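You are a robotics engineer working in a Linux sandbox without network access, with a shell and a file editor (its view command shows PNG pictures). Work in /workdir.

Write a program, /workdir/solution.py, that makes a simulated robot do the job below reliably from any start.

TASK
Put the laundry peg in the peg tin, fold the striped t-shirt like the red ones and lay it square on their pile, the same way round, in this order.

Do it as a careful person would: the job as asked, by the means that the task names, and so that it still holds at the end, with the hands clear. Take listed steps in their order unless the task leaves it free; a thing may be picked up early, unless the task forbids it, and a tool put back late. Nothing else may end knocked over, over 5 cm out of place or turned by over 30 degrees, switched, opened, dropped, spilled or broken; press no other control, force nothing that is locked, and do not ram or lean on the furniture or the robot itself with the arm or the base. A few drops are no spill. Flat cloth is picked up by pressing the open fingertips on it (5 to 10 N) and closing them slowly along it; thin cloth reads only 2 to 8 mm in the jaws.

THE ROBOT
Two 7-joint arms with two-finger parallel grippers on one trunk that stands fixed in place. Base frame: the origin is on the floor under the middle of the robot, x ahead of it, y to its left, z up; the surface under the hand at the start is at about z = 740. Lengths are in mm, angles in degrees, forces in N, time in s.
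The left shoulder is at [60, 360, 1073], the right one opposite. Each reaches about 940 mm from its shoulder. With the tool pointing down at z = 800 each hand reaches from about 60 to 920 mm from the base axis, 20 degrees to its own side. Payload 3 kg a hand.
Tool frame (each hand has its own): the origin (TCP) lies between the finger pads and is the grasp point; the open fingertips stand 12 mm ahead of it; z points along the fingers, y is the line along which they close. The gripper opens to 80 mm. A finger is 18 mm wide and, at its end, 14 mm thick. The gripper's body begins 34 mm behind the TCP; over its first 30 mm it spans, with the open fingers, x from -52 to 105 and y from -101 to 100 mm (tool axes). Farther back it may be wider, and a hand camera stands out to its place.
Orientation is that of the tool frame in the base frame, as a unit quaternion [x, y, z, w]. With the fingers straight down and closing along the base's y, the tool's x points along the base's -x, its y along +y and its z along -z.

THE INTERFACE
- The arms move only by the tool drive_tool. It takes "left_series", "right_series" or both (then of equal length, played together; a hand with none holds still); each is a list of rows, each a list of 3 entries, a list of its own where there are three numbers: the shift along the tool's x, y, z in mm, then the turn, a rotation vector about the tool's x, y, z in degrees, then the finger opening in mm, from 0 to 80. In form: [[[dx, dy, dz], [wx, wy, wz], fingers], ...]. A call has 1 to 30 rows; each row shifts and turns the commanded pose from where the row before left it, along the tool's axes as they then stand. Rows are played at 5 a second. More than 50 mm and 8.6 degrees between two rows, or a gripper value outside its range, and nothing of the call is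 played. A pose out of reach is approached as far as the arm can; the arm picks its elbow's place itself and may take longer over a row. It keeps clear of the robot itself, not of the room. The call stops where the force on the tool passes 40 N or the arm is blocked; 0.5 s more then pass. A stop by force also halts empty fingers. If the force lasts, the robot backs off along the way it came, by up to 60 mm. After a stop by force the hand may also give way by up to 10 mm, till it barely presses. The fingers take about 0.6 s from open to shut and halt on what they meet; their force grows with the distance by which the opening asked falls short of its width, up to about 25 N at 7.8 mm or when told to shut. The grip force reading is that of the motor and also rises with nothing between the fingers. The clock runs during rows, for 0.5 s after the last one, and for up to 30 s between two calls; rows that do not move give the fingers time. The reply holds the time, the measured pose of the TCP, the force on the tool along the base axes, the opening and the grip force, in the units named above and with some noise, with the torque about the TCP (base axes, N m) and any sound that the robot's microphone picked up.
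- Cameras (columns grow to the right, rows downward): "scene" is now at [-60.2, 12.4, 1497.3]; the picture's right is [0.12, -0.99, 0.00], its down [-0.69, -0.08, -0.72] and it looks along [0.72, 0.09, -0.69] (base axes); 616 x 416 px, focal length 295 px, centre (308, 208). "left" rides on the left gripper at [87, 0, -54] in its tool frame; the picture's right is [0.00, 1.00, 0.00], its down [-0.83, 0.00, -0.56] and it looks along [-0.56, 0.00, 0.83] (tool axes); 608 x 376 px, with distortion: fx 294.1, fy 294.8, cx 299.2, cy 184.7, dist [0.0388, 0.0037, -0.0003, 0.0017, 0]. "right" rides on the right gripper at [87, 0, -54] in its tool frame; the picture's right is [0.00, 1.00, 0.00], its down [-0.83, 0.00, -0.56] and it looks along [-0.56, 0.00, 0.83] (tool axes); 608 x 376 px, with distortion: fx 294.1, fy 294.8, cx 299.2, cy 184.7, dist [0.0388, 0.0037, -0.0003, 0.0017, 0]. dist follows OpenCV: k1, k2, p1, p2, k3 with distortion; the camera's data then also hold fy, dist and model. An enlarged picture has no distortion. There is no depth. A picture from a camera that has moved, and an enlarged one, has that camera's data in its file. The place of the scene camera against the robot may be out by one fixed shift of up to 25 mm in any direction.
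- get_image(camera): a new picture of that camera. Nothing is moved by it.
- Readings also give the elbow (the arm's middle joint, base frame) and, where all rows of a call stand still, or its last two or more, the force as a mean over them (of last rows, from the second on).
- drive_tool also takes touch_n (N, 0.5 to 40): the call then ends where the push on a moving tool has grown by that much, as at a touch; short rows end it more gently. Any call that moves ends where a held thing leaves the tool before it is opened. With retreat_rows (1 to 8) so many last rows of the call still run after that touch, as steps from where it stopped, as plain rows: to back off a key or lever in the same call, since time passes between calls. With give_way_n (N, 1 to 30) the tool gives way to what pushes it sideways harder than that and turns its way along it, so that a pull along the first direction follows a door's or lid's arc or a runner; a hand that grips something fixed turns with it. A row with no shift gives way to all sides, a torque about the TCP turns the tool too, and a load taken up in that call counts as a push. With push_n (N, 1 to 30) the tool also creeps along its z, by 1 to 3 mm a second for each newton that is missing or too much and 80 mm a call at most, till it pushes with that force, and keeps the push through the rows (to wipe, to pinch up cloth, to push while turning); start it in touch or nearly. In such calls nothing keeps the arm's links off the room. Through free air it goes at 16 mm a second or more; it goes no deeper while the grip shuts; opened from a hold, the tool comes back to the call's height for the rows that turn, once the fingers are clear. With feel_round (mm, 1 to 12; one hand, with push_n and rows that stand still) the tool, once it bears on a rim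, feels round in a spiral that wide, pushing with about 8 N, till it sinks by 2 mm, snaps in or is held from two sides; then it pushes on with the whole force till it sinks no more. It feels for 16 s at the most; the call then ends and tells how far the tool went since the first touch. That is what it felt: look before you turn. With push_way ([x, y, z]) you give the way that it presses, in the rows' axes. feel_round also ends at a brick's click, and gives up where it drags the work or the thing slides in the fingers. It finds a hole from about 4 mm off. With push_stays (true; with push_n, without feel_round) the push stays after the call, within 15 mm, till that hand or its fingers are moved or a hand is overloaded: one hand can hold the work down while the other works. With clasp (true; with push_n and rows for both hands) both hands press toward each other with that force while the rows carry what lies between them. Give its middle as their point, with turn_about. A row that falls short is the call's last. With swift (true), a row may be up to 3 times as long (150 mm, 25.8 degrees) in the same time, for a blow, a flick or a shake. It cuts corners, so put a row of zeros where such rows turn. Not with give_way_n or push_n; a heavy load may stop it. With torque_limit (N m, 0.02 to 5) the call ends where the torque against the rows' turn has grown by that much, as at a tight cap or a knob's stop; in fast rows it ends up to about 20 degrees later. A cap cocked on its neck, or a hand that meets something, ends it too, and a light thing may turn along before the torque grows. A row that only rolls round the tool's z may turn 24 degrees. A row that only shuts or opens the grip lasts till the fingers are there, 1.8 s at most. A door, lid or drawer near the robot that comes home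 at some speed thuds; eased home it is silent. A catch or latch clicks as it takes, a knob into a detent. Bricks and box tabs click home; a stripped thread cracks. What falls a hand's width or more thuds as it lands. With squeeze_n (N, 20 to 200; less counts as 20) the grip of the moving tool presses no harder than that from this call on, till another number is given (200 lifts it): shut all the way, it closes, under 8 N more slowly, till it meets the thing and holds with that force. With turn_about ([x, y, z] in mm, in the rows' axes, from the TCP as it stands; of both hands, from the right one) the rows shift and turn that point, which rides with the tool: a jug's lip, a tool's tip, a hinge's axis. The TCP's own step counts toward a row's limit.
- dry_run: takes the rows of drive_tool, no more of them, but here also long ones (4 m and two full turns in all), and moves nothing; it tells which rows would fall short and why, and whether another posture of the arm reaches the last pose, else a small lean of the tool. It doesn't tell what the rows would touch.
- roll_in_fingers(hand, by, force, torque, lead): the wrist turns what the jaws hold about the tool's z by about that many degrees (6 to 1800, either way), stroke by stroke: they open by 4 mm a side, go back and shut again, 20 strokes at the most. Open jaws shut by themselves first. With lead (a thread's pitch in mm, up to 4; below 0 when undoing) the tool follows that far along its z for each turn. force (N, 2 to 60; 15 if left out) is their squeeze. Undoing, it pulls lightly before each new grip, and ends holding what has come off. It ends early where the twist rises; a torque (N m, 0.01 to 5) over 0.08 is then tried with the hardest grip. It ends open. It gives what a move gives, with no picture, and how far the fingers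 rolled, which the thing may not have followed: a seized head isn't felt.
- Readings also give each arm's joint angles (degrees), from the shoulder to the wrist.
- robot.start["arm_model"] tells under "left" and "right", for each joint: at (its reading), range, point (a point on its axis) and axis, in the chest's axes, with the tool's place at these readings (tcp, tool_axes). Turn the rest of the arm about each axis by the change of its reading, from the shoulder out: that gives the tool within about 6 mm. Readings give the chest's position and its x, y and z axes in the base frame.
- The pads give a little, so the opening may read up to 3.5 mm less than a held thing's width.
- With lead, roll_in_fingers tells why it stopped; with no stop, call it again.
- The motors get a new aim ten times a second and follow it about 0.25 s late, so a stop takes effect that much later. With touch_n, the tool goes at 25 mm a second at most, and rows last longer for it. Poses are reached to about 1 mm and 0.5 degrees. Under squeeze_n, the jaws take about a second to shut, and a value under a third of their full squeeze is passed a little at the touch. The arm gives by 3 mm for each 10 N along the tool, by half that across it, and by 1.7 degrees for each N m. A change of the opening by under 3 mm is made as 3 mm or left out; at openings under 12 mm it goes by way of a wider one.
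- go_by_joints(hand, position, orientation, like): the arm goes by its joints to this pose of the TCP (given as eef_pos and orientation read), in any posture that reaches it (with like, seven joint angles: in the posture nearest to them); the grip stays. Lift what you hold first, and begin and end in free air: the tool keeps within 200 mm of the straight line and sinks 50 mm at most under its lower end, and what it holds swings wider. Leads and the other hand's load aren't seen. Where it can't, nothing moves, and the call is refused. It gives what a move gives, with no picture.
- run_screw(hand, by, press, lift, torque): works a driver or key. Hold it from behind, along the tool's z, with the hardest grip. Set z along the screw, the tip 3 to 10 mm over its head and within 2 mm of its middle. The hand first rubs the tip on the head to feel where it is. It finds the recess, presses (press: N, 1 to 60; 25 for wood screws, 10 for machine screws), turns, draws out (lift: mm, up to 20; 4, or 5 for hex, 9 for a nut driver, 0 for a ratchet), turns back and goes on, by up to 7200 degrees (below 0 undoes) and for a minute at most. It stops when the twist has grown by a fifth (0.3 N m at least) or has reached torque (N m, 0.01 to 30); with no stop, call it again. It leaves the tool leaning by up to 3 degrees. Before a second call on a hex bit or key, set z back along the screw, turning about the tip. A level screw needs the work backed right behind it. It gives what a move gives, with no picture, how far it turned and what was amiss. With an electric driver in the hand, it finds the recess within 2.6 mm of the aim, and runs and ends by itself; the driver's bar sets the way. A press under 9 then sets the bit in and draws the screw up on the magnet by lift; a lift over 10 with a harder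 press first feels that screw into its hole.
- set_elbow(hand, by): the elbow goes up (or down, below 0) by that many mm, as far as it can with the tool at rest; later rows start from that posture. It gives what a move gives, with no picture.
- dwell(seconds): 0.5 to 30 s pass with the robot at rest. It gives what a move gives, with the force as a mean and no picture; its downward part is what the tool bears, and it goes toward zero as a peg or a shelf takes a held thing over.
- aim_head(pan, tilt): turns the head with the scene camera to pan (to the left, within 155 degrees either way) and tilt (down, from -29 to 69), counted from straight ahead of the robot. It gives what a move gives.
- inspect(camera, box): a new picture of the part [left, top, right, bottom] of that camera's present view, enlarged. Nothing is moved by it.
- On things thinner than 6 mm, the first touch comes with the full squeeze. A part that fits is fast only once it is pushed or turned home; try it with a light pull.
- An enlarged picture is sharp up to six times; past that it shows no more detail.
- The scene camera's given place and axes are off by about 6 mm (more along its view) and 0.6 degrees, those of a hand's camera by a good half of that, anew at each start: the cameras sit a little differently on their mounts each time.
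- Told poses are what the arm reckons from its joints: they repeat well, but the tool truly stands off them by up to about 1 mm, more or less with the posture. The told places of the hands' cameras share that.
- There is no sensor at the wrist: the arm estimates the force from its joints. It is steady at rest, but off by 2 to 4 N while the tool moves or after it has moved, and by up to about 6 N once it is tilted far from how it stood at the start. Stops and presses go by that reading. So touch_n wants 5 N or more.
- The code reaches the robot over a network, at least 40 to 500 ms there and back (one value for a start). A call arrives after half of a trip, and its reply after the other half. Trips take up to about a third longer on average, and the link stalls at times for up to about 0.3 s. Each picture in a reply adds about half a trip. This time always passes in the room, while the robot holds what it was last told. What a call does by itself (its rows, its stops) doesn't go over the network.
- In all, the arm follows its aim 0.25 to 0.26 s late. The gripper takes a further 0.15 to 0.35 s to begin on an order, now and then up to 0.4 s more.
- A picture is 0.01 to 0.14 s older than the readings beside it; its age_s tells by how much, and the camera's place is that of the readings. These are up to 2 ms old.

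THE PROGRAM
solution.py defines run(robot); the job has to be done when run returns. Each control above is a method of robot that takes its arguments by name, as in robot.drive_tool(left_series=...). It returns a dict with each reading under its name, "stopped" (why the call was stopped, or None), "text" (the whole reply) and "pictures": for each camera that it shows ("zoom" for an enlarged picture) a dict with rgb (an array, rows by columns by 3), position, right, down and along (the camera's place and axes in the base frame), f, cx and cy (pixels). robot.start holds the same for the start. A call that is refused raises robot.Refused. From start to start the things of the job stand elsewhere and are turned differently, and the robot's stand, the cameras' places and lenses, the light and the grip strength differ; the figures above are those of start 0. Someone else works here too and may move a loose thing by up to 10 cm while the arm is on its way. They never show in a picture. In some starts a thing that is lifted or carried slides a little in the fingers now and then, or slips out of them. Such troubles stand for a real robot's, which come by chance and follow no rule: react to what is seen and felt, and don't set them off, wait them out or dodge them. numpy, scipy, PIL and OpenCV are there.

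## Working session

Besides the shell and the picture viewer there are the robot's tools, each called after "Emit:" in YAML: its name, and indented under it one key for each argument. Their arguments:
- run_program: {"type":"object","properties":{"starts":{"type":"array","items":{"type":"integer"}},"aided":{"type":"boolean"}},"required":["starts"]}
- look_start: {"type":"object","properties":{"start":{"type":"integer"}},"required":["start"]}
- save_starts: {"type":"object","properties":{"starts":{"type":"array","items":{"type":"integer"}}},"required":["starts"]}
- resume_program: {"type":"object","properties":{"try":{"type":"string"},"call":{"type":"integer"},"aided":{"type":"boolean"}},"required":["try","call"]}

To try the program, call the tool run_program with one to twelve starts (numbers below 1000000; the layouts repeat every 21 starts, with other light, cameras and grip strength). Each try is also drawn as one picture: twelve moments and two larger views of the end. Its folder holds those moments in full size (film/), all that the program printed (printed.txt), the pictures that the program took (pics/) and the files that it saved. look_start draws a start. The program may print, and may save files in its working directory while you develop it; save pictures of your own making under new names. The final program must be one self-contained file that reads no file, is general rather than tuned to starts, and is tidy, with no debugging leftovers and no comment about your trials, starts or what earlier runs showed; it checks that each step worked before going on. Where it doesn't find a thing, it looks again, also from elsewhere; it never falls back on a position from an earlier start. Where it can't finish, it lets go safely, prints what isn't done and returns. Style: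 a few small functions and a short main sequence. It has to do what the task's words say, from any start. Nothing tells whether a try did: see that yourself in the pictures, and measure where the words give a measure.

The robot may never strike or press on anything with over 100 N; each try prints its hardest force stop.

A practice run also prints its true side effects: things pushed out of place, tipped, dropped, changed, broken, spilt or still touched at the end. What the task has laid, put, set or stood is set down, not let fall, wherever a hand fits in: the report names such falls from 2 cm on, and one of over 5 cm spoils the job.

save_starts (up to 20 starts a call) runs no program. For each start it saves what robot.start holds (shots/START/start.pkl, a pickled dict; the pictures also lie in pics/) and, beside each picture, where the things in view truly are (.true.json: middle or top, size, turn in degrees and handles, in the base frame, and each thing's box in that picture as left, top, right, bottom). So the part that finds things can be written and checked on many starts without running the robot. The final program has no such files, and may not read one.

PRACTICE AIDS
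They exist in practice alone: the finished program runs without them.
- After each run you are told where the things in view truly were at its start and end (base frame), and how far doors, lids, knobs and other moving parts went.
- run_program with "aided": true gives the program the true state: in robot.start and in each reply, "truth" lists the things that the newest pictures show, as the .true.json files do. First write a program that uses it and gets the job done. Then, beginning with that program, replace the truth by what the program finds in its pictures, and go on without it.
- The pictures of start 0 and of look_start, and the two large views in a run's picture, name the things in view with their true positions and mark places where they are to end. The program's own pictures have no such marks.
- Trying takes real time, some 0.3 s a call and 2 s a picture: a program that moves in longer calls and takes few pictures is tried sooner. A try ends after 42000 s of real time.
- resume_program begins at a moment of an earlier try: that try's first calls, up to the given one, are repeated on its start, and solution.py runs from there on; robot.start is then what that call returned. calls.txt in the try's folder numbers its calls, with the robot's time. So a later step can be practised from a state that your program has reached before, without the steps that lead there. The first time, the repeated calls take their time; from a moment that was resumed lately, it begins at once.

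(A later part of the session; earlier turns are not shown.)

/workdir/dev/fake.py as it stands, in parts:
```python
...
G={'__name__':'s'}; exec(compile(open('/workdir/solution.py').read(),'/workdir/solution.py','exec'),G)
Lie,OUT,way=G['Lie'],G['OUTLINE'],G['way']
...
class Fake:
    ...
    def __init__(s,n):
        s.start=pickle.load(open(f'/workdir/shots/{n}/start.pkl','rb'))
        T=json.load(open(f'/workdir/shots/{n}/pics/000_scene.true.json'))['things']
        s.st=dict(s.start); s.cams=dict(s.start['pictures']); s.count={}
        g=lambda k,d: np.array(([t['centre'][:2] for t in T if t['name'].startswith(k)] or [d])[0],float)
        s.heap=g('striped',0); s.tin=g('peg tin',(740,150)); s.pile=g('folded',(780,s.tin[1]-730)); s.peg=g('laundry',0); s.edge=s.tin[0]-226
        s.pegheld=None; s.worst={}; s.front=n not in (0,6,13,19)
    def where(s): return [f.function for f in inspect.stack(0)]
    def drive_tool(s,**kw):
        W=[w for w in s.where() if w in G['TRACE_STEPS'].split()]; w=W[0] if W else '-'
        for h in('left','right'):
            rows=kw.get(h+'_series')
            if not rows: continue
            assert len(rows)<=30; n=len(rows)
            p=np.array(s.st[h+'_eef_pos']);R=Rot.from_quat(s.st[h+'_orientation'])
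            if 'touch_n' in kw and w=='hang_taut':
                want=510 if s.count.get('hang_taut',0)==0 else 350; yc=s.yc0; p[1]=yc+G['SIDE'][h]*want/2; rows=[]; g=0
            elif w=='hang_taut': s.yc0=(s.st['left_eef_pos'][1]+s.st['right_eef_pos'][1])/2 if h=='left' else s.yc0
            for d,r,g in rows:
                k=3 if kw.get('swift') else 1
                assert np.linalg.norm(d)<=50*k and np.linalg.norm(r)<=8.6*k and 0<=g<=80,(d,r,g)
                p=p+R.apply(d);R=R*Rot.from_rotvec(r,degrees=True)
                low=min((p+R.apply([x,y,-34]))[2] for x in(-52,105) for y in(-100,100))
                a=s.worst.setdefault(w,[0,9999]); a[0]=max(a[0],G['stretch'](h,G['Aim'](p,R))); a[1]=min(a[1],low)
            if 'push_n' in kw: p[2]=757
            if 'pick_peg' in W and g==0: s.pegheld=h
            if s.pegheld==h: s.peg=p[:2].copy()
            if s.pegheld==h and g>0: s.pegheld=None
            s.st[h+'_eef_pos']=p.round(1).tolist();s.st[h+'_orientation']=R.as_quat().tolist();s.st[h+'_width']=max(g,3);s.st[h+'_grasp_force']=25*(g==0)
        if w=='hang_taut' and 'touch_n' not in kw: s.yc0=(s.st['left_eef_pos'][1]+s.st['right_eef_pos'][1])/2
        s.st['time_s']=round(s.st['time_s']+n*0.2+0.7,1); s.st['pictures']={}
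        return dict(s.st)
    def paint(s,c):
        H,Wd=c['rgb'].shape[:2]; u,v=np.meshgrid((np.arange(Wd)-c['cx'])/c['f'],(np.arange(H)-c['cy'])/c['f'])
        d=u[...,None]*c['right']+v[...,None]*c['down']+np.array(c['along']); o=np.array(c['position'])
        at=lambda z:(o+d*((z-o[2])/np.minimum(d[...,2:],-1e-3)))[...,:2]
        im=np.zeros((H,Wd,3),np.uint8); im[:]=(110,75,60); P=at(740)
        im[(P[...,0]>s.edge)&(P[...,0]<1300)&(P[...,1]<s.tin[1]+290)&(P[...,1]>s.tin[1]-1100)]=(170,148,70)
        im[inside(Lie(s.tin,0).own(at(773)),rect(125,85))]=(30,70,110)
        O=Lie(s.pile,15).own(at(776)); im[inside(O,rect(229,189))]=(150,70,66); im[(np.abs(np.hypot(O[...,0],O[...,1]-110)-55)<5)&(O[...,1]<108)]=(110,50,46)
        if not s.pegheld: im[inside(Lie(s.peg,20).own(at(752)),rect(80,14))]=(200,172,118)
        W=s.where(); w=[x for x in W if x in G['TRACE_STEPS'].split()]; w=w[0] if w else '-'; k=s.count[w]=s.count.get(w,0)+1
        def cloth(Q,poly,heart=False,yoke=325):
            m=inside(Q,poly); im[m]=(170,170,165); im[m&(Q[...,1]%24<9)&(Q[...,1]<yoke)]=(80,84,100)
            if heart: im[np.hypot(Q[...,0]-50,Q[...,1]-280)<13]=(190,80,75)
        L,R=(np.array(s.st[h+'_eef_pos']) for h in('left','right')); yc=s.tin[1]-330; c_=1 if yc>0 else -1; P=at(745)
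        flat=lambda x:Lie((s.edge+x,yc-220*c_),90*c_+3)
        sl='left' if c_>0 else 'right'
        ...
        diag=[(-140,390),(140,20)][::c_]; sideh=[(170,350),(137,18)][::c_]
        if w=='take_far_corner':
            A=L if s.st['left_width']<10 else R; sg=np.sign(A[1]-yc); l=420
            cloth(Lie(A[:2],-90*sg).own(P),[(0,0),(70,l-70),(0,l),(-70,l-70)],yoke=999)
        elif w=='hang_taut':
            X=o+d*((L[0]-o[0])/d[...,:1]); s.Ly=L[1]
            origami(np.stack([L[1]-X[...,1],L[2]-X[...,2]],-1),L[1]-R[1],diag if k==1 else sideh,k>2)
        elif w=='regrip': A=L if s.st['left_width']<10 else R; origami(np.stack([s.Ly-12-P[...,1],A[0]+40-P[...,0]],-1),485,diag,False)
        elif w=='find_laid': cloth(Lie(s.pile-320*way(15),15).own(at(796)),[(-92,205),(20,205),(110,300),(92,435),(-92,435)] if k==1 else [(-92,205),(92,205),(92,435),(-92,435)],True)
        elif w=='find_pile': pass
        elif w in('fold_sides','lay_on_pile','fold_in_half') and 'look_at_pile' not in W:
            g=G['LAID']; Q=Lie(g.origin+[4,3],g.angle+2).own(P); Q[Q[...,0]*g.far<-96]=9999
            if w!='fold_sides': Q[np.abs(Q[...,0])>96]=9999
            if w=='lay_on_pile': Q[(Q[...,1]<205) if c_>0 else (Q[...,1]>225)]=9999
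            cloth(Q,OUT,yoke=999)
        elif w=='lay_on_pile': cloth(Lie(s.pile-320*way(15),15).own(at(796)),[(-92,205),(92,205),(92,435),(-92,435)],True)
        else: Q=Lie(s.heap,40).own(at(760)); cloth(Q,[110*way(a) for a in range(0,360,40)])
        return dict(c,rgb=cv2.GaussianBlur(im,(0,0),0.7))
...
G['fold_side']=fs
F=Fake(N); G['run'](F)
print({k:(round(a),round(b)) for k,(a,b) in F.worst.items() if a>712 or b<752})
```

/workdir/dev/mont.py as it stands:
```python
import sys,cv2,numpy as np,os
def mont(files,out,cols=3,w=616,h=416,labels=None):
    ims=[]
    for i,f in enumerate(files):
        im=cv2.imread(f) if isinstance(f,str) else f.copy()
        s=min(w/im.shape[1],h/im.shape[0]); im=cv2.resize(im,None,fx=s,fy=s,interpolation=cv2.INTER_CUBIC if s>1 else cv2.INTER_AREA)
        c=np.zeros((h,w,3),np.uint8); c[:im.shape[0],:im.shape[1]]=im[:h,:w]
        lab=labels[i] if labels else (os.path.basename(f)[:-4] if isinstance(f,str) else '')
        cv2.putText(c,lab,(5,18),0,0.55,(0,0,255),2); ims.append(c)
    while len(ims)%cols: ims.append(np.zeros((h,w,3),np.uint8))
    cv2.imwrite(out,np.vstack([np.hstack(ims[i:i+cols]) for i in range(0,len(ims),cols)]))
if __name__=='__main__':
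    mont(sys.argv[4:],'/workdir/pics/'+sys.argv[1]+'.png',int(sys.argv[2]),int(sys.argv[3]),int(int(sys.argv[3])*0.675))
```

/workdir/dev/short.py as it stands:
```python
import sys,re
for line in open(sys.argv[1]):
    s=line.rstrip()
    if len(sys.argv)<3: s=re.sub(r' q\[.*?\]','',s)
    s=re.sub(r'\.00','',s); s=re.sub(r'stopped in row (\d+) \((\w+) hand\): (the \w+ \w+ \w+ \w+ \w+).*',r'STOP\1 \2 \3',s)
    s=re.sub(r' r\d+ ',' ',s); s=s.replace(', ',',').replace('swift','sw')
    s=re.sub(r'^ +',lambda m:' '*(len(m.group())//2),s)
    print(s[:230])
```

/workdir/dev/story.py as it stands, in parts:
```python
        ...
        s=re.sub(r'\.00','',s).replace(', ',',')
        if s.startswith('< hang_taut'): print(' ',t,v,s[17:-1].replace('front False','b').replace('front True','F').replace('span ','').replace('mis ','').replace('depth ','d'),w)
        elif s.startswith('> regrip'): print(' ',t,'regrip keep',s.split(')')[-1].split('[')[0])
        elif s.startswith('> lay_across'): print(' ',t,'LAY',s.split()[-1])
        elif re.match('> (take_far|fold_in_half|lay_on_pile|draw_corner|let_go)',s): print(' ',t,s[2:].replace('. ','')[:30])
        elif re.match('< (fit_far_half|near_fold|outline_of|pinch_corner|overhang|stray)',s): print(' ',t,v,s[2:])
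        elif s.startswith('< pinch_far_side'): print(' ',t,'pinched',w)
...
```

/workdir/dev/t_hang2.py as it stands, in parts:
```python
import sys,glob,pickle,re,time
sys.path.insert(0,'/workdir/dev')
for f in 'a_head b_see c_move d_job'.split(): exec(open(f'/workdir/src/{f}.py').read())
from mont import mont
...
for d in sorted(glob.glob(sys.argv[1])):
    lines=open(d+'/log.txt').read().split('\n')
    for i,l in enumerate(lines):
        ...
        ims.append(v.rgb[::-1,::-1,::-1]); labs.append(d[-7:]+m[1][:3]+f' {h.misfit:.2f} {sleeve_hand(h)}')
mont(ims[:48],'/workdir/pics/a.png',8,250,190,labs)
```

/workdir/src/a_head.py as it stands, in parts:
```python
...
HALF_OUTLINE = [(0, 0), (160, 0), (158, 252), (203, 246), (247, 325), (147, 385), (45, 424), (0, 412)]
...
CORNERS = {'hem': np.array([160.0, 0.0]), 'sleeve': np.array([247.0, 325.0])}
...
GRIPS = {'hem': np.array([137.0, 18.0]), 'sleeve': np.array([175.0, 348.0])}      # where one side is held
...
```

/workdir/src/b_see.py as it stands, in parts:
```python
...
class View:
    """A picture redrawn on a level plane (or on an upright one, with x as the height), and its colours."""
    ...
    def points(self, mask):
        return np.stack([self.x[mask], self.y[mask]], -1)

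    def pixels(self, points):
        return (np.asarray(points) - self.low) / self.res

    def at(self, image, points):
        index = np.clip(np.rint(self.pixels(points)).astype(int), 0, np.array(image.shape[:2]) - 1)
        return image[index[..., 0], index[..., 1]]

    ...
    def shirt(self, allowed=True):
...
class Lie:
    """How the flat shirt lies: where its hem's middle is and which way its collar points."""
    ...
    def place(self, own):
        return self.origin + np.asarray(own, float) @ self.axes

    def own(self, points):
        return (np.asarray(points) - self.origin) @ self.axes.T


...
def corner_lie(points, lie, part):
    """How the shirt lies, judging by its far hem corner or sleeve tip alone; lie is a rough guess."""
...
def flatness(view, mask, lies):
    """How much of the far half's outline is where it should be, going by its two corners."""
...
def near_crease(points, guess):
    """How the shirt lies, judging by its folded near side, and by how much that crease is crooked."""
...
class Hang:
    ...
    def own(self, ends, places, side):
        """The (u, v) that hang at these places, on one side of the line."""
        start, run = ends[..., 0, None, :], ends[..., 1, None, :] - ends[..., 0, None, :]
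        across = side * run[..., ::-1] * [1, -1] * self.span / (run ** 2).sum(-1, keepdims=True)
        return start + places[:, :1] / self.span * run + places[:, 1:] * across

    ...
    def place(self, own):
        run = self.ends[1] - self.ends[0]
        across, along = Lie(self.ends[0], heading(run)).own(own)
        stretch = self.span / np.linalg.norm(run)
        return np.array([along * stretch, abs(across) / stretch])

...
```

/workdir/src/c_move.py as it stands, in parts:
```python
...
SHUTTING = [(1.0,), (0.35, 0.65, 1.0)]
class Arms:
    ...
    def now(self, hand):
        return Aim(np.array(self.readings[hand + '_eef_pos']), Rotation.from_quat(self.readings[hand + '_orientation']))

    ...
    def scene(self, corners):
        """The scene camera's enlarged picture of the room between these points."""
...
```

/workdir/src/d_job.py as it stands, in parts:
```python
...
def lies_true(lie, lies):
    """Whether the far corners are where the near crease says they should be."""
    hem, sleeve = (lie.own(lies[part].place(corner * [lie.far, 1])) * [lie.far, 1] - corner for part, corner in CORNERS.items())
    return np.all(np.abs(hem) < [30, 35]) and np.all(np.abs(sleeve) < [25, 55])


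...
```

```bash
cd /workdir; python3 dev/t_hang2.py 'runs/019_*' 2>&1 | grep -v "left |\|right |" | sed 's/| old.*| next/| next/' | head -80
cat > dev/t_fit.py <<'E'
import sys,glob,pickle,re
sys.path.insert(0,'/workdir/dev')
for f in 'a_head b_see c_move d_job'.split(): exec(open(f'/workdir/src/{f}.py').read())
from mont import mont
ims=[];labs=[]
for f in sorted(sum((glob.glob(p) for p in sys.argv[1:]),[])):
    p,a,k,t=pickle.load(open(f,'rb'))
    L=open(f.rsplit('/',1)[0]+'/log.txt').read(); L=L[:L.index('view '+f.rsplit('/',1)[1][:-4])]
    call=re.findall(r'> lay_across (.*)',L)[-1]
    m=re.findall(r'< lay_across Lie\((\[.*?\]),(.*?)\)',L)[-1]; g=Lie(eval(m[0]),float(m[1]))
    v=View(p,*a,**k); m=v.shirt(); P=v.points(m)
    lies={q:corner_lie(P,g,q) for q in CORNERS}; flat=flatness(v,m,lies); lie,crooked=near_crease(P,g)
    im=v.rgb[:,:,::-1].copy(); px=lambda q:np.rint(v.pixels(q)[...,::-1]).astype(np.int32)
    cv2.polylines(im,[px(lie.place(np.array([(-93,400),(-93,0)]+HALF_OUTLINE)*[lie.far,1]))],False,(0,0,255),1)
    for q,gr in GRIPS.items():
        l=lies[q]; cv2.line(im,tuple(px(l.place([gr[0]*l.far,gr[1]])).tolist()),tuple(px(l.place([(gr[0]+40)*l.far,gr[1]])).tolist()),(0,255,0),3)
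    name=f.split('/')[-2][9:]+f.split('/')[-1][:3]
    offs=[(lie.own(lies[q].place(c*[lie.far,1]))*[lie.far,1]-c).round().astype(int).tolist() for q,c in CORNERS.items()]
    ok=flat>0.55 and crooked<16 and lies_true(lie,lies)
    tag=('X' if call.endswith('True') else 'i')+('F' if 'front True' in call else 'b')
    print(name,tag,'flat %.2f crooked %.0f'%(flat,crooked),offs,ok)
    ims.append(im[::-1,::-1][30:290,50:350]);labs.append(name+' '+tag+(' OK' if ok else ''))
mont(ims,'/workdir/pics/a.png',7,285,247,labs)
E
python3 dev/t_fit.py 'runs/019_*/v*_fold_sides.pkl'
```

```text
019_start21 v11 span 447 mis 0.11 [[227, 352], [-218, 298]] F None | next ('left', [412.0, 298.0]) 0.3s
019_start21 v13 span 559 mis 0.38 [[223, 346], [-166, -6]] b None | next ('right', [315.0, 266.0]) 0.2s
019_start21 v20 span 506 mis 0.21 [[108, 381], [-166, 14]] b None | next ('right', [122.0, 160.0]) 0.2s
019_start21 v22 span 496 mis 0.20 [[73, 405], [-166, 0]] b None | next ('right', [322.0, 253.0]) 0.2s
019_start21 v24 span 317 mis 0.26 [[98, 359], [-228, 348]] b None | next ('right', [-36.0, 364.0]) 0.2s
019_start21 v26 span 435 mis 0.39 [[165, 93], [-128, 400]] b None | next ('left', [158.0, 279.0]) 0.3s
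019_start22 v17 span 425 mis 0.38 [[253, 310], [-140, 221]] F None | next ('left', [179.0, 259.0]) 0.3s
019_start22 v22 span 479 mis 0.25 [[6, 421], [-166, 8]] b None | next ('right', [-12.0, 178.0]) 0.2s
019_start22 v24 span 549 mis 0.34 [[205, 341], [-166, -6]] b None | next ('right', [296.0, 259.0]) 0.2s
019_start22 v29 span 515 mis 0.31 [[79, 423], [-166, 24]] b None | next ('right', [351.0, 251.0]) 0.1s
019_start22 v31 span 288 mis 0.23 [[131, 0], [-166, 12]] b None | next ('left', [321.0, 356.0]) 0.1s
019_start22 v33 span 512 mis 0.25 [[143, -6], [-222, 336]] b None | next ('left', [223.0, 288.0]) 0.1s
019_start23 v17 span 416 mis 0.31 [[247, 328], [-146, 177]] b None | next ('left', [205.0, 268.0]) 0.2s
019_start24 v11 span 435 mis 0.34 [[241, 288], [-165, 120]] b None | next ('right', [270.0, 235.0]) 0.2s
019_start24 v13 span 449 mis 0.30 [[119, 366], [-147, 89]] b None | next ('left', [279.0, 231.0]) 0.2s
019_start24 v20 span 496 mis 0.23 [[137, 390], [-160, 21]] b None | next ('right', [187.0, 202.0]) 0.2s
019_start24 v22 span 521 mis 0.34 [[205, 359], [-148, -6]] b None | next ('right', [280.0, 273.0]) 0.2s
019_start24 v25 span 529 mis 0.38 [[205, 359], [-136, -6]] b None | next ('right', [284.0, 269.0]) 0.2s
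019_start25 v14 span 437 mis 0.32 [[253, 316], [-147, 139]] b None | next ('right', [221.0, 241.0]) 0.3s
019_start25 v16 span 373 mis 0.64 [[104, 330], [-129, 121]] b None | next ('left', [218.0, 226.0]) 0.2s
019_start25 v18 span 443 mis 0.33 [[253, 340], [-147, 157]] b None | next ('left', [236.0, 258.0]) 0.3s
019_start25 v28 span 477 mis 0.21 [[166, 372], [-160, 24]] b None | next ('right', [200.0, 231.0]) 0.2s
019_start25 v30 span 489 mis 0.31 [[187, 353], [-148, 27]] b None | next ('right', [277.0, 252.0]) 0.2s
019_start28 v15 span 363 mis 0.31 [[172, 372], [-98, 157]] b None | next ('left', [259.0, 257.0]) 0.3s
019_start28 v26 span 517 mis 0.32 [[66, 414], [-136, 12]] b None | next ('right', [376.0, 222.0]) 0.1s
019_start28 v28 span 302 mis 0.30 [[131, 6], [-160, 39]] b None | next ('left', [366.0, 304.0]) 0.2s
019_start28 v30 span 509 mis 0.20 [[149, 6], [-199, 341]] b None | next ('left', [229.0, 265.0]) 0.2s
019_start30 v14 span 374 mis 0.28 [[223, 273], [-141, 170]] F None | next ('left', [143.0, 238.0]) 0.2s
019_start30 v17 span 470 mis 0.71 [[187, 329], [-147, 102]] b None | next ('left', [341.0, 201.0]) 0.2s
019_start30 v19 span 510 mis 0.62 [[223, 346], [-147, 107]] b None | next ('left', [390.0, 200.0]) 0.1s
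019_start30 v21 span 520 mis 0.28 [[178, 366], [-166, 12]] b None | next ('right', [220.0, 228.0]) 0.2s
019_start30 v23 span 520 mis 0.29 [[184, 378], [-166, 0]] b None | next ('right', [268.0, 255.0]) 0.2s
019_start31 v11 span 324 mis 0.24 [[119, -6], [-164, 171]] F None | next ('left', [132.0, 355.0]) 0.2s
019_start31 v13 span 474 mis 0.27 [[137, -6], [-200, 325]] F None | next ('left', [220.0, 293.0]) 0.2s
019_start31 v16 span 531 mis 0.34 [[137, 6], [-234, 348]] b None | next ('left', [213.0, 277.0]) 0.2s
019_start31 v19 span 483 mis 0.47 [[137, 0], [-237, 305]] b None | next ('left', [188.0, 308.0]) 0.2s
019_start31 v21 span 523 mis 0.30 [[124, 0], [-255, 335]] b None | next ('left', [197.0, 299.0]) 0.2s
019_start31 v26 span 461 mis 0.35 [[154, 62], [-170, 386]] b None | next ('left', [278.0, 198.0]) 0.2s
019_start32 v14 span 360 mis 0.39 [[126, 361], [-98, 145]] b None | next ('left', [266.0, 233.0]) 0.3s
019_start32 v19 span 348 mis 0.43 [[86, 156], [-169, 297]] b None | next ('right', [12.0, 188.0]) 0.3s
019_start32 v21 span 309 mis 0.49 [[18, 67], [28, 371]] b None | next None 0.2s
019_start32 v23 span 537 mis 0.26 [[149, -6], [-236, 338]] b None | next ('left', [223.0, 285.0]) 0.2s
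019_start32 v27 span 500 mis 0.27 [[154, 49], [-140, 394]] b None | next ('left', [332.0, 169.0]) 0.2s
019_start32 v29 span 517 mis 0.31 [[154, 30], [-122, 400]] F None | next ('left', [367.0, 159.0]) 0.1s
019_start32 v31 span 515 mis 0.32 [[160, 0], [-122, 364]] b None | next ('left', [298.0, 214.0]) 0.1s
019_start32 v35 span 508 mis 0.25 [[166, 49], [-134, 388]] b None | next ('left', [198.0, 234.0]) 0.2s
019_start32 v37 span 516 mis 0.37 [[160, 6], [-93, 372]] b None | next ('left', [373.0, 171.0]) 0.1s
019_start34 v14 span 394 mis 0.35 [[172, 366], [-218, 276]] b None | next ('left', [386.0, 282.0]) 0.2s
019_start34 v16 span 548 mis 0.32 [[215, 334], [-166, 2]] b None | next ('right', [311.0, 259.0]) 0.2s
019_start36 v14 span 504 mis 0.29 [[218, 303], [-255, 335]] b None | next ('right', [367.0, 301.0]) 0.3s
019_start36 v18 span 517 mis 0.28 [[166, -6], [-128, 388]] b None | next ('left', [294.0, 222.0]) 0.2s
019_start36 v23 span 520 mis 0.24 [[166, 24], [-105, 384]] b None | next ('left', [202.0, 226.0]) 0.2s
019_start36 v25 span 324 mis 0.19 [[166, -6], [-166, -6]] F None | next ('right', [-20.0, 372.0]) 0.3s
019_start36 v27 span 534 mis 0.32 [[167, 321], [-166, -6]] b None | next ('right', [259.0, 239.0]) 0.1s
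019_start36 v36 span 463 mis 0.30 [[166, 18], [-107, 347]] b None | next ('left', [323.0, 197.0]) 0.2s
019_start37 v11 span 333 mis 0.35 [[129, 181], [-165, 164]] F None | next ('right', [-77.0, 153.0]) 0.2s
019_start37 v13 span 435 mis 0.35 [[248, 315], [-128, 214]] b None | next ('left', [197.0, 243.0]) 0.3s
019_start37 v18 span 506 mis 0.34 [[154, 366], [-160, 61]] b None | next None 0.1s
019_start37 v20 span 516 mis 0.34 [[160, 378], [-154, 57]] b None | next ('right', [192.0, 174.0]) 0.1s
019_start37 v22 span 509 mis 0.31 [[138, 373], [-154, 45]] b None | next ('right', [161.0, 168.0]) 0.2s
019_start37 v24 span 532 mis 0.28 [[113, 378], [-160, 12]] b None | next ('right', [171.0, 177.0]) 0.1s
019_start37 v26 span 398 mis 0.65 [[35, 343], [-11, -6]] b None | next None 0.3s
019_start37 v28 span 527 mis 0.38 [[181, 353], [-105, -6]] b None | next ('right', [258.0, 253.0]) 0.1s
21v16 iF flat 0.64 crooked 7 [[9, -13], [20, -39]] True
21v18 Xb flat 1.00 crooked 6 [[2, -8], [18, -20]] True
22v20 iF flat 0.46 crooked 41 [[5, 43], [-38, -20]] False
22v27 ib flat 0.87 crooked 58 [[-90, -25], [0, -69]] False
23v20 iF flat 0.74 crooked 41 [[4, 36], [-56, 31]] False
23v22 Xb flat 0.84 crooked 5 [[8, 26], [10, -5]] True
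23v24 iF flat 0.57 crooked 5 [[-5, 45], [-34, -28]] False
23v26 Xb flat 0.68 crooked 5 [[14, 28], [-3, -31]] True
23v28 XF flat 0.64 crooked 2 [[6, 27], [-35, -35]] False
23v30 Xb flat 0.46 crooked 6 [[-11, -4], [-38, -40]] False
24v16 iF flat 0.38 crooked 64 [[0, 91], [-55, -5]] False
24v18 Xb flat 0.45 crooked 6 [[-3, 30], [-4, -65]] False
24v28 iF flat 0.40 crooked 59 [[-129, -21], [-8, -149]] False
24v30 Xb flat 0.67 crooked 3 [[-17, 21], [-20, -39]] True
24v32 XF flat 0.53 crooked 1 [[-33, 10], [-25, -66]] False
25v21 iF flat 0.97 crooked 5 [[-55, 7], [-46, 6]] False
25v23 Xb flat 1.00 crooked 4 [[2, 11], [16, -10]] True
25v25 XF flat 0.77 crooked 2 [[-7, -12], [-1, -42]] True
25v33 ib flat 0.93 crooked 12 [[-10, -9], [11, -31]] True
28v18 iF flat 0.24 crooked 14 [[-88, -2], [-73, -47]] False
28v20 Xb flat 0.80 crooked 10 [[30, 20], [18, -30]] True
28v22 XF flat 0.64 crooked 4 [[5, 23], [7, -53]] True
28v24 Xb flat 0.80 crooked 3 [[0, 12], [4, -31]] True
28v33 iF flat 0.92 crooked 8 [[7, 9], [14, 9]] True
28v35 Xb flat 1.00 crooked 5 [[-16, -19], [6, -33]] True
30v26 ib flat 0.83 crooked 3 [[-18, 32], [1, -7]] True
30v28 XF flat 0.85 crooked 2 [[13, -11], [19, -39]] True
30v30 Xb flat 1.00 crooked 5 [[7, 5], [7, -12]] True
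30v32 XF flat 0.98 crooked 4 [[3, -11], [6, -36]] True
31v24 iF flat 0.86 crooked 3 [[-14, 6], [25, -9]] True
34v19 iF flat 0.43 crooked 87 [[-39, -26], [-15, -79]] False
34v21 Xb flat 0.74 crooked 4 [[-6, 14], [-1, -53]] True
34v23 XF flat 0.57 crooked 4 [[9, 28], [-1, -47]] True
34v25 Xb flat 0.85 crooked 3 [[-5, 6], [-2, -26]] True
34v27 XF flat 0.67 crooked 3 [[15, 28], [-19, -32]] True
34v29 Xb flat 0.58 crooked 3 [[12, 35], [-8, -25]] False
34v31 XF flat 0.70 crooked 5 [[11, 17], [-35, -22]] False
34v33 Xb flat 0.66 crooked 6 [[9, 15], [-31, -11]] False
34v35 XF flat 0.70 crooked 3 [[4, 14], [-12, -37]] True
36v21 ib flat 0.84 crooked 7 [[15, 24], [13, -23]] True
36v30 ib flat 1.00 crooked 8 [[-36, -19], [14, -55]] False
36v32 XF flat 0.78 crooked 6 [[-9, -13], [-10, -48]] True
37v16 iF flat 0.79 crooked 80 [[-8, 4], [-4, -1]] False
```

View /workdir/pics/a.png

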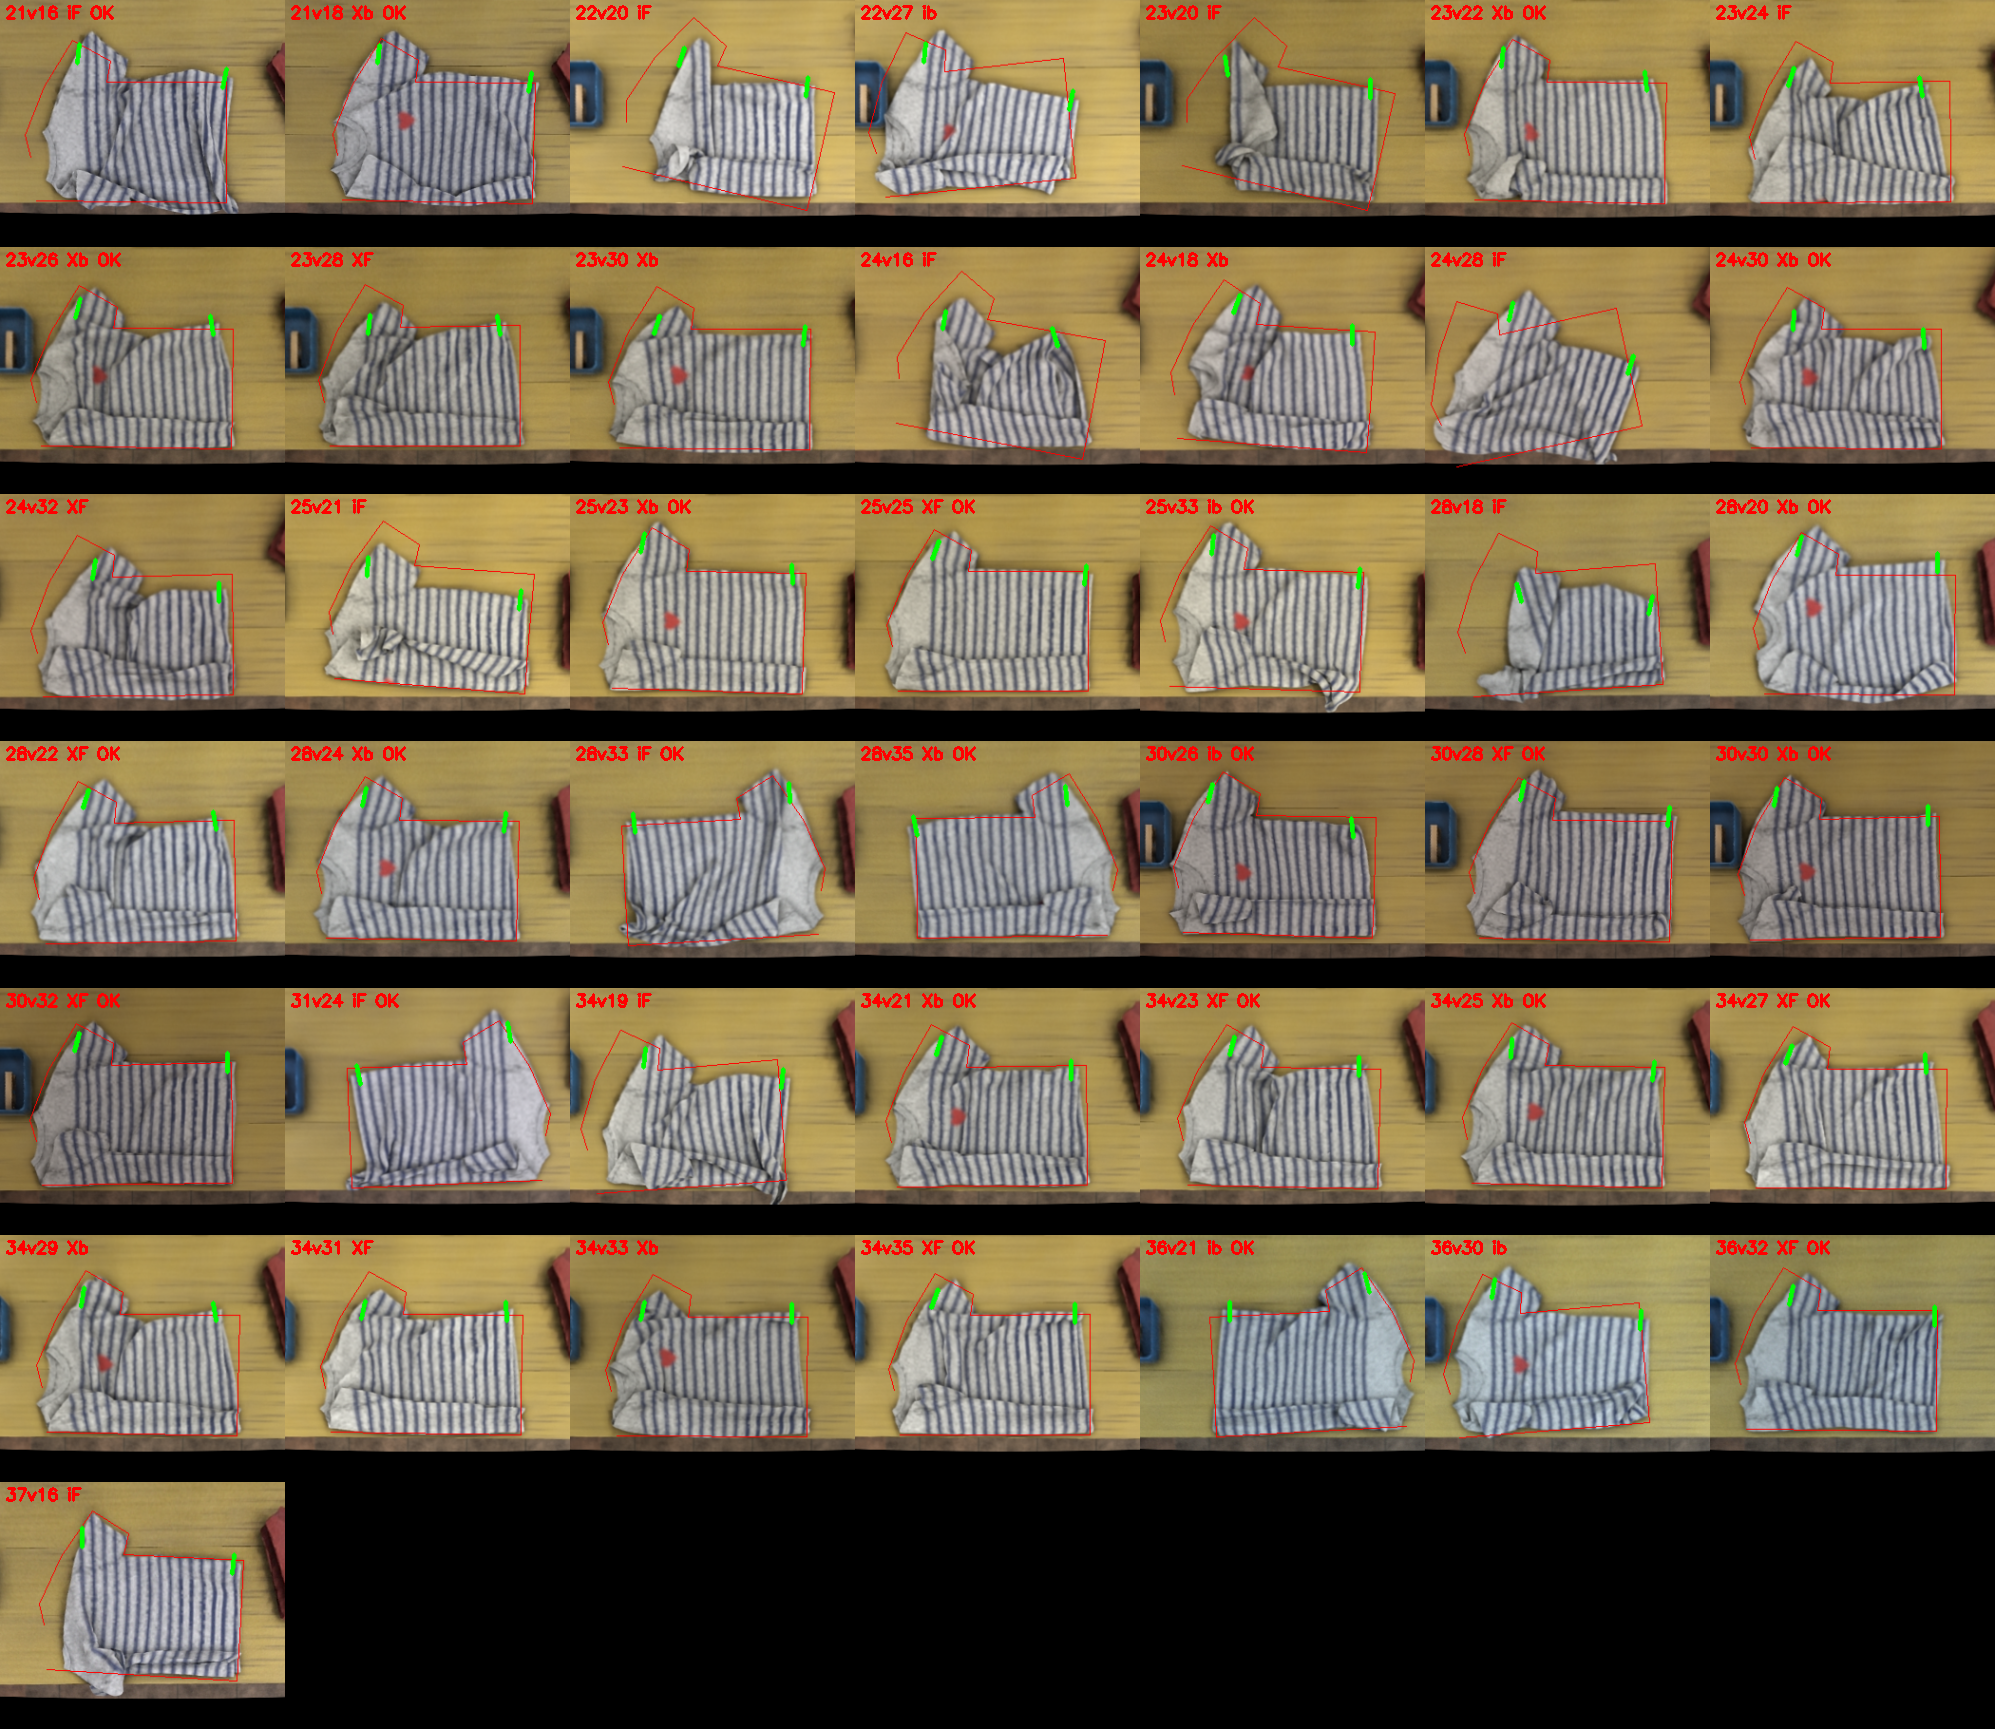

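```bash
cd /workdir; python3 - <<'E'
def sub(path, old, new):
    s=open(path).read(); assert s.count(old)==1,(path,old[:60],s.count(old)); open(path,'w').write(s.replace(old,new))
sub('src/d_job.py',"np.all(np.abs(sleeve) < [25, 55])","np.all(np.abs(sleeve + [9, 10]) < [36, 50])")
F='dev/fake.py'
sub(F,"        elif w=='find_laid': cloth(Lie(s.pile-320*way(15),15).own(at(796)),[(-92,205),(20,205),(110,300),(92,435),(-92,435)] if k==1 else [(-92,205),(92,205),(92,435),(-92,435)],True)\n        elif w=='find_pile': pass\n",
"        elif w in('lies_square','find_pile','covers_pile'):\n            if s.covered: cloth(Lie(s.pile-320*way(s.pa),s.pa).own(at(796)),[(-92,205),(92,205),(92,435),(-92,435)],True)\n")
sub(F,"O=Lie(s.pile,15)","O=Lie(s.pile,s.pa)")
sub(F,"s.pegheld=None; s.worst={};","s.pa=[15,-28,33][n%3]; s.covered=False; s.pegheld=None; s.worst={};")
sub(F,"            if 'push_n' in kw: p[2]=757\n","            if 'push_n' in kw: p[2]=757 if w!='draw_pile_near' else 788; s.st[h+'_contact_force']=[0,0,kw['push_n']]\n            if w=='draw_pile_near' and 'push_n' in kw: s.pile=p[:2].copy(); s.pa=G['heading'](-R.apply([1,0,0]))\n            if w=='carry_to_pile': s.covered=True\n")
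sub(F,"F=Fake(N);","_pp=G['push_pile']\ndef pp(*a):\n    r=_pp(*a); F.pile,F.pa=r.centre,r.angle; return r\nG['push_pile']=pp\nF=Fake(N);")
S='dev/story.py'
sub(S,"(take_far|fold_in_half|lay_on_pile|draw_corner|let_go)","(take_far|pinch_corner|fold_in_half|lay_on_pile|carry_to|move_shirt|let_go)")
sub(S,"(fit_far_half|near_fold|outline_of|pinch_corner|overhang|stray)","(flatness|near_crease|lies_true|outline_of|overhang|find_pile|covers|lies_sq)")
E
cat > dev/x.py <<'E'

import os
LIMIT = 330
_N = int(os.getcwd().split('start')[-1].split('_')[0]) if 'start' in os.getcwd() else 0
def snap(arms, corners, name):
    cv2.imwrite(f"v{_S['n']:02d}z_{name}{_S['calls']}.png", arms.scene(corners)['rgb'][..., ::-1])
_carry = Arms.carry
def _peeking(self, paths, **options):
    r = _carry(self, paths, **options)
    if _S.get('where') == 'carry_to_pile':
        p = self.now('right').place
        snap(self, [p + [0, y, z] for y in (-180, 330) for z in (-300, 60)], 'peek')
    return r
Arms.carry = _peeking
_fold_in_half = fold_in_half
def fold_in_half(*a):
    global LIMIT
    LIMIT = 420
    return _fold_in_half(*a)
if _N % 2: SHUTTING = [(0.35, 0.65, 1.0)] * 2
E
dev/build.sh dev/x.py; for n in 0 1 2 5 8 17; do python3 dev/fake.py $n; done; python3 dev/short.py /tmp/f_start1/log.txt | sed -n '/> fold_in_half/,$p' | cut -c1-170
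```

```text
sim time 195.7
{}
sim time 214.9
{'fold_in_half': (701, 742)}
sim time 209.5
{'fold_in_half': (701, 747)}
sim time 216.7
{'fold_side': (688, 746), 'fold_in_half': (702, 708), 'pinch_right_end': (704, 732)}
sim time 212.3
{'fold_in_half': (701, 737), 'pinch_right_end': (698, 717)}
sim time 214.7
{'fold_in_half': (701, 742)}
> fold_in_half . . -87.92
 #81 t131.4 sw L[470,427,1020] F[0,0,7] w80.0 g0 R[624,-23,1153] F[0,0,7] w80.0 g0
  view v20_fold_in_half
 < outline_of ([646.9,-43.8],415.43,190.55,-85.99)
 > pinch_right_end . [..] ([646.9,-43.8],415.43,190.55,-85.99) right 30 13
  #83 t133.8 sw L[380,520,1100] F[0,0,7] w80.0 g0 R[380,-520,1100] F[0,0,7] w80.0 g0
  #84 t136.3 sw L[586,-119,882] F[0,0,7] w80.0 g0 R[736,-370,882] F[0,0,7] w80.0 g0
  #85 t138.0 sw L[586,-249,765] F[0,0,7] w45.0 g0 R[736,-240,765] F[0,0,7] w45.0 g0
  #86 t140.9 push_n L[584,-227,757] F[0,0,7] w3 g25 R[734,-218,757] F[0,0,7] w3 g25
 < pinch_right_end {r:[734.3,-217.8],l:[584.5,-226.7]}
 #87 t145.0 L[558,158,778] F[0,0,7] w3 g25 R[707,170,778] F[0,0,7] w3 g25
 #88 t147.1 L[555,192,874] F[0,0,7] w20.0 g0 R[705,204,874] F[0,0,7] w20.0 g0
< fold_in_half True
> lay_on_pile . . True
 #89 t148.8 sw L[470,427,1020] F[0,0,7] w80.0 g0 R[635,-23,1070] F[0,0,7] w80.0 g0
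  view v21_lay_on_pile
 < outline_of ([638.3,51.2],218.18,186.26,94.09)
 > draw_pile_near . . [639.1,-240.0]
  > find_pile . .
   #91 t151.0 sw L[470,427,1020] F[0,0,7] w80.0 g0 R[771,-448,1087] F[0,0,7] w80.0 g0
    view v22_find_pile
   < find_box ([836.1,-435.0],229.06,189.18,-28.07)
   < collar_heading -28.07
  < find_pile ([837.9,-435.9],229,189,-28.07)
  #93 t153.2 sw R[838,-436,798] F[0,0,7] w80.0 g0
  #94 t154.9 push_n R[838,-436,788] F[0,0,16] w80.0 g0
  #95 t159.6 push_n R[639,-240,788] F[0,0,16] w80.0 g0
  #96 t161.1 R[639,-240,898] F[0,0,16] w80.0 g0
  > find_pile . .
   #97 t162.4 sw L[470,427,1020] F[0,0,7] w80.0 g0 R[629,-240,1070] F[0,0,16] w80.0 g0
    view v23_find_pile
   < find_box ([639.7,-239.9],229.32,189.59,10.06)
  < find_pile ([641.5,-239.6],229,189,10.06)
 #99 t164.6 sw L[628,51,1070] F[0,0,7] w80.0 g0 R[470,-473,1020] F[0,0,16] w80.0 g0
  view v24_lay_on_pile
 < outline_of ([638.1,53.1],218.23,186.31,94.16)
 > carry_to_pile . [..] ([638.1,53.1],218.23,186.31,94.16) ([641.5,-239.6],229,189,10.06) True
  > pinch_right_end . [..] ([638.1,53.1],218.23,186.31,94.16) right 26 19
   #101 t167.0 sw L[380,520,1100] F[0,0,7] w80.0 g0 R[380,-520,1100] F[0,0,16] w80.0 g0
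   #102 t169.1 sw L[571,74,882] F[0,0,7] w80.0 g0 R[720,-175,882] F[0,0,16] w80.0 g0
   #103 t170.8 sw L[571,-56,771] F[0,0,7] w41.0 g0 R[720,-45,771] F[0,0,16] w41.0 g0
   #104 t174.1 push_n L[569,-36,757] F[0,0,7] w3 g25 R[719,-25,757] F[0,0,7] w3 g25
  < pinch_right_end {r:[719.0,-25.0],l:[569.4,-36.0]}
  #105 t179.2 L[756,-143,1008] F[0,0,7] w3 g25 R[783,-291,1008] F[0,0,7] w3 g25
  #107 t182.5 L[543,-181,812] F[0,0,7] w3 g25 R[569,-329,812] F[0,0,7] w3 g25
  #109 t184.8 L[513,-186,924] F[0,0,7] w23.0 g0 R[539,-334,924] F[0,0,7] w23.0 g0
  #110 t186.1 sw L[513,-56,984] F[0,0,7] w23.0 g0 R[539,-464,984] F[0,0,7] w23.0 g0
  #111 t188.4 sw L[380,520,1100] F[0,0,7] w80.0 g0 R[380,-520,1100] F[0,0,7] w80.0 g0
> lies_square . .
 #112 t190.1 sw L[470,427,1020] F[0,0,7] w80.0 g0 R[631,-240,1070] F[0,0,7] w80.0 g0
  view v25_lies_square
 < outline_of ([639.5,-240.0],229.20,184,10.05)
 < overhang 2.59
< lies_square True
> push_pile_home . . True
 > push_pile . ([641.5,-239.6],229,189,10.06) -90 138.81 -15.60
  #114 t193.7 sw R[618,-105,786] F[0,0,7] w80.0 g0
  #115 t194.8 R[618,-107,756] F[0,0,7] w80.0 g0
  #116 t197.7 R[657,-272,756] F[0,0,7] w80.0 g0
  #117 t201.0 sw R[661,-238,906] F[0,0,7] w80.0 g0
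 < push_pile ([647.0,-378.3],229,189,-5.54)
 > push_pile . ([647.0,-378.3],229,189,-5.54) 0 199.40 -22.53
  #118 t203.5 sw R[491,-363,786] F[0,0,7] w80.0 g0
  #119 t204.6 R[493,-363,756] F[0,0,7] w80.0 g0
  #120 t208.7 R[726,-376,756] F[0,0,7] w80.0 g0
  #121 t211.2 sw R[695,-360,906] F[0,0,7] w80.0 g0
 < push_pile ([837.9,-435.9],229,189,-28.07)
 > find_pile . . True
  #122 t212.7 sw L[470,427,1020] F[0,0,7] w80.0 g0 R[769,-436,1082] F[0,0,7] w80.0 g0
   view v26_find_pile
  < find_box ([848.1,-435.9],245.65,197.06,-28.07)
 < find_pile ([842.6,-432.9],229,189,-28.07)
#124 t214.9 sw L[380,520,1100] F[0,0,7] w80.0 g0 R[380,-520,1100] F[0,0,7] w80.0 g0
```

```bash
cd /workdir; python3 - <<'E'
def sub(path, old, new):
    s=open(path).read(); assert s.count(old)==1,(path,old[:60],s.count(old)); open(path,'w').write(s.replace(old,new))
sub('dev/fake.py',"low=min((p+R.apply([x,y,-34]))[2] for x in(-52,105) for y in(-100,100))","Q=p+R.apply([[x,y,-34] for x,y in((-30,100),(30,100),(-30,-100),(30,-100),(-52,0),(105,45),(105,-45))]); low=Q[Q[:,0]>s.edge-5,2].min(initial=9999)")
sub('dev/fake.py',"if a>712 or b<752})","if a>712 or b<760})")
E
for n in 0 1 5 6 8 12 17; do python3 dev/fake.py $n; python3 dev/short.py /tmp/f_start$n/log.txt | sed -n '/> fold_in_half/,$p' | grep -m1 push_n | cut -c1-170; done
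```

```text
sim time 195.7
{'push_pile': (553, 755)}
  #73 t125.9 push_n L[554,-168,757] F[0,0,7] w3 g25 R[703,-158,757] F[0,0,7] w3 g25
sim time 214.9
{'pinch_far_side': (702, 756), 'fold_in_half': (701, 756), 'push_pile': (555, 755)}
  #86 t140.9 push_n L[584,-227,757] F[0,0,7] w3 g25 R[734,-218,757] F[0,0,7] w3 g25
sim time 216.7
{'fold_side': (688, 752), 'pinch_far_side': (704, 756), 'fold_in_half': (702, 728), 'push_pile': (571, 755)}
  #86 t142.7 push_n L[633,-250,757] F[0,0,7] w3 g25 R[782,-240,757] F[0,0,7] w3 g25
Not done: the peg is not in the tin
sim time 165.9
{}
sim time 212.3
{'pinch_right_end': (698, 725), 'push_pile': (577, 755)}
  #86 t138.9 push_n L[585,-300,757] F[0,0,7] w3 g25 R[735,-290,757] F[0,0,7] w3 g25
peg: the peg is not where it was
peg: the peg is not where it was
peg: the peg is not where it was
peg: the peg is not where it was
peg: the peg is not where it was
peg: the peg is not where it was
Not done: the peg is not in the tin
sim time 68.3
{}
sim time 214.7
{'pinch_far_side': (702, 756), 'fold_in_half': (701, 756), 'push_pile': (555, 755)}
  #86 t141.3 push_n L[584,-227,757] F[0,0,7] w3 g25 R[734,-218,757] F[0,0,7] w3 g25
```

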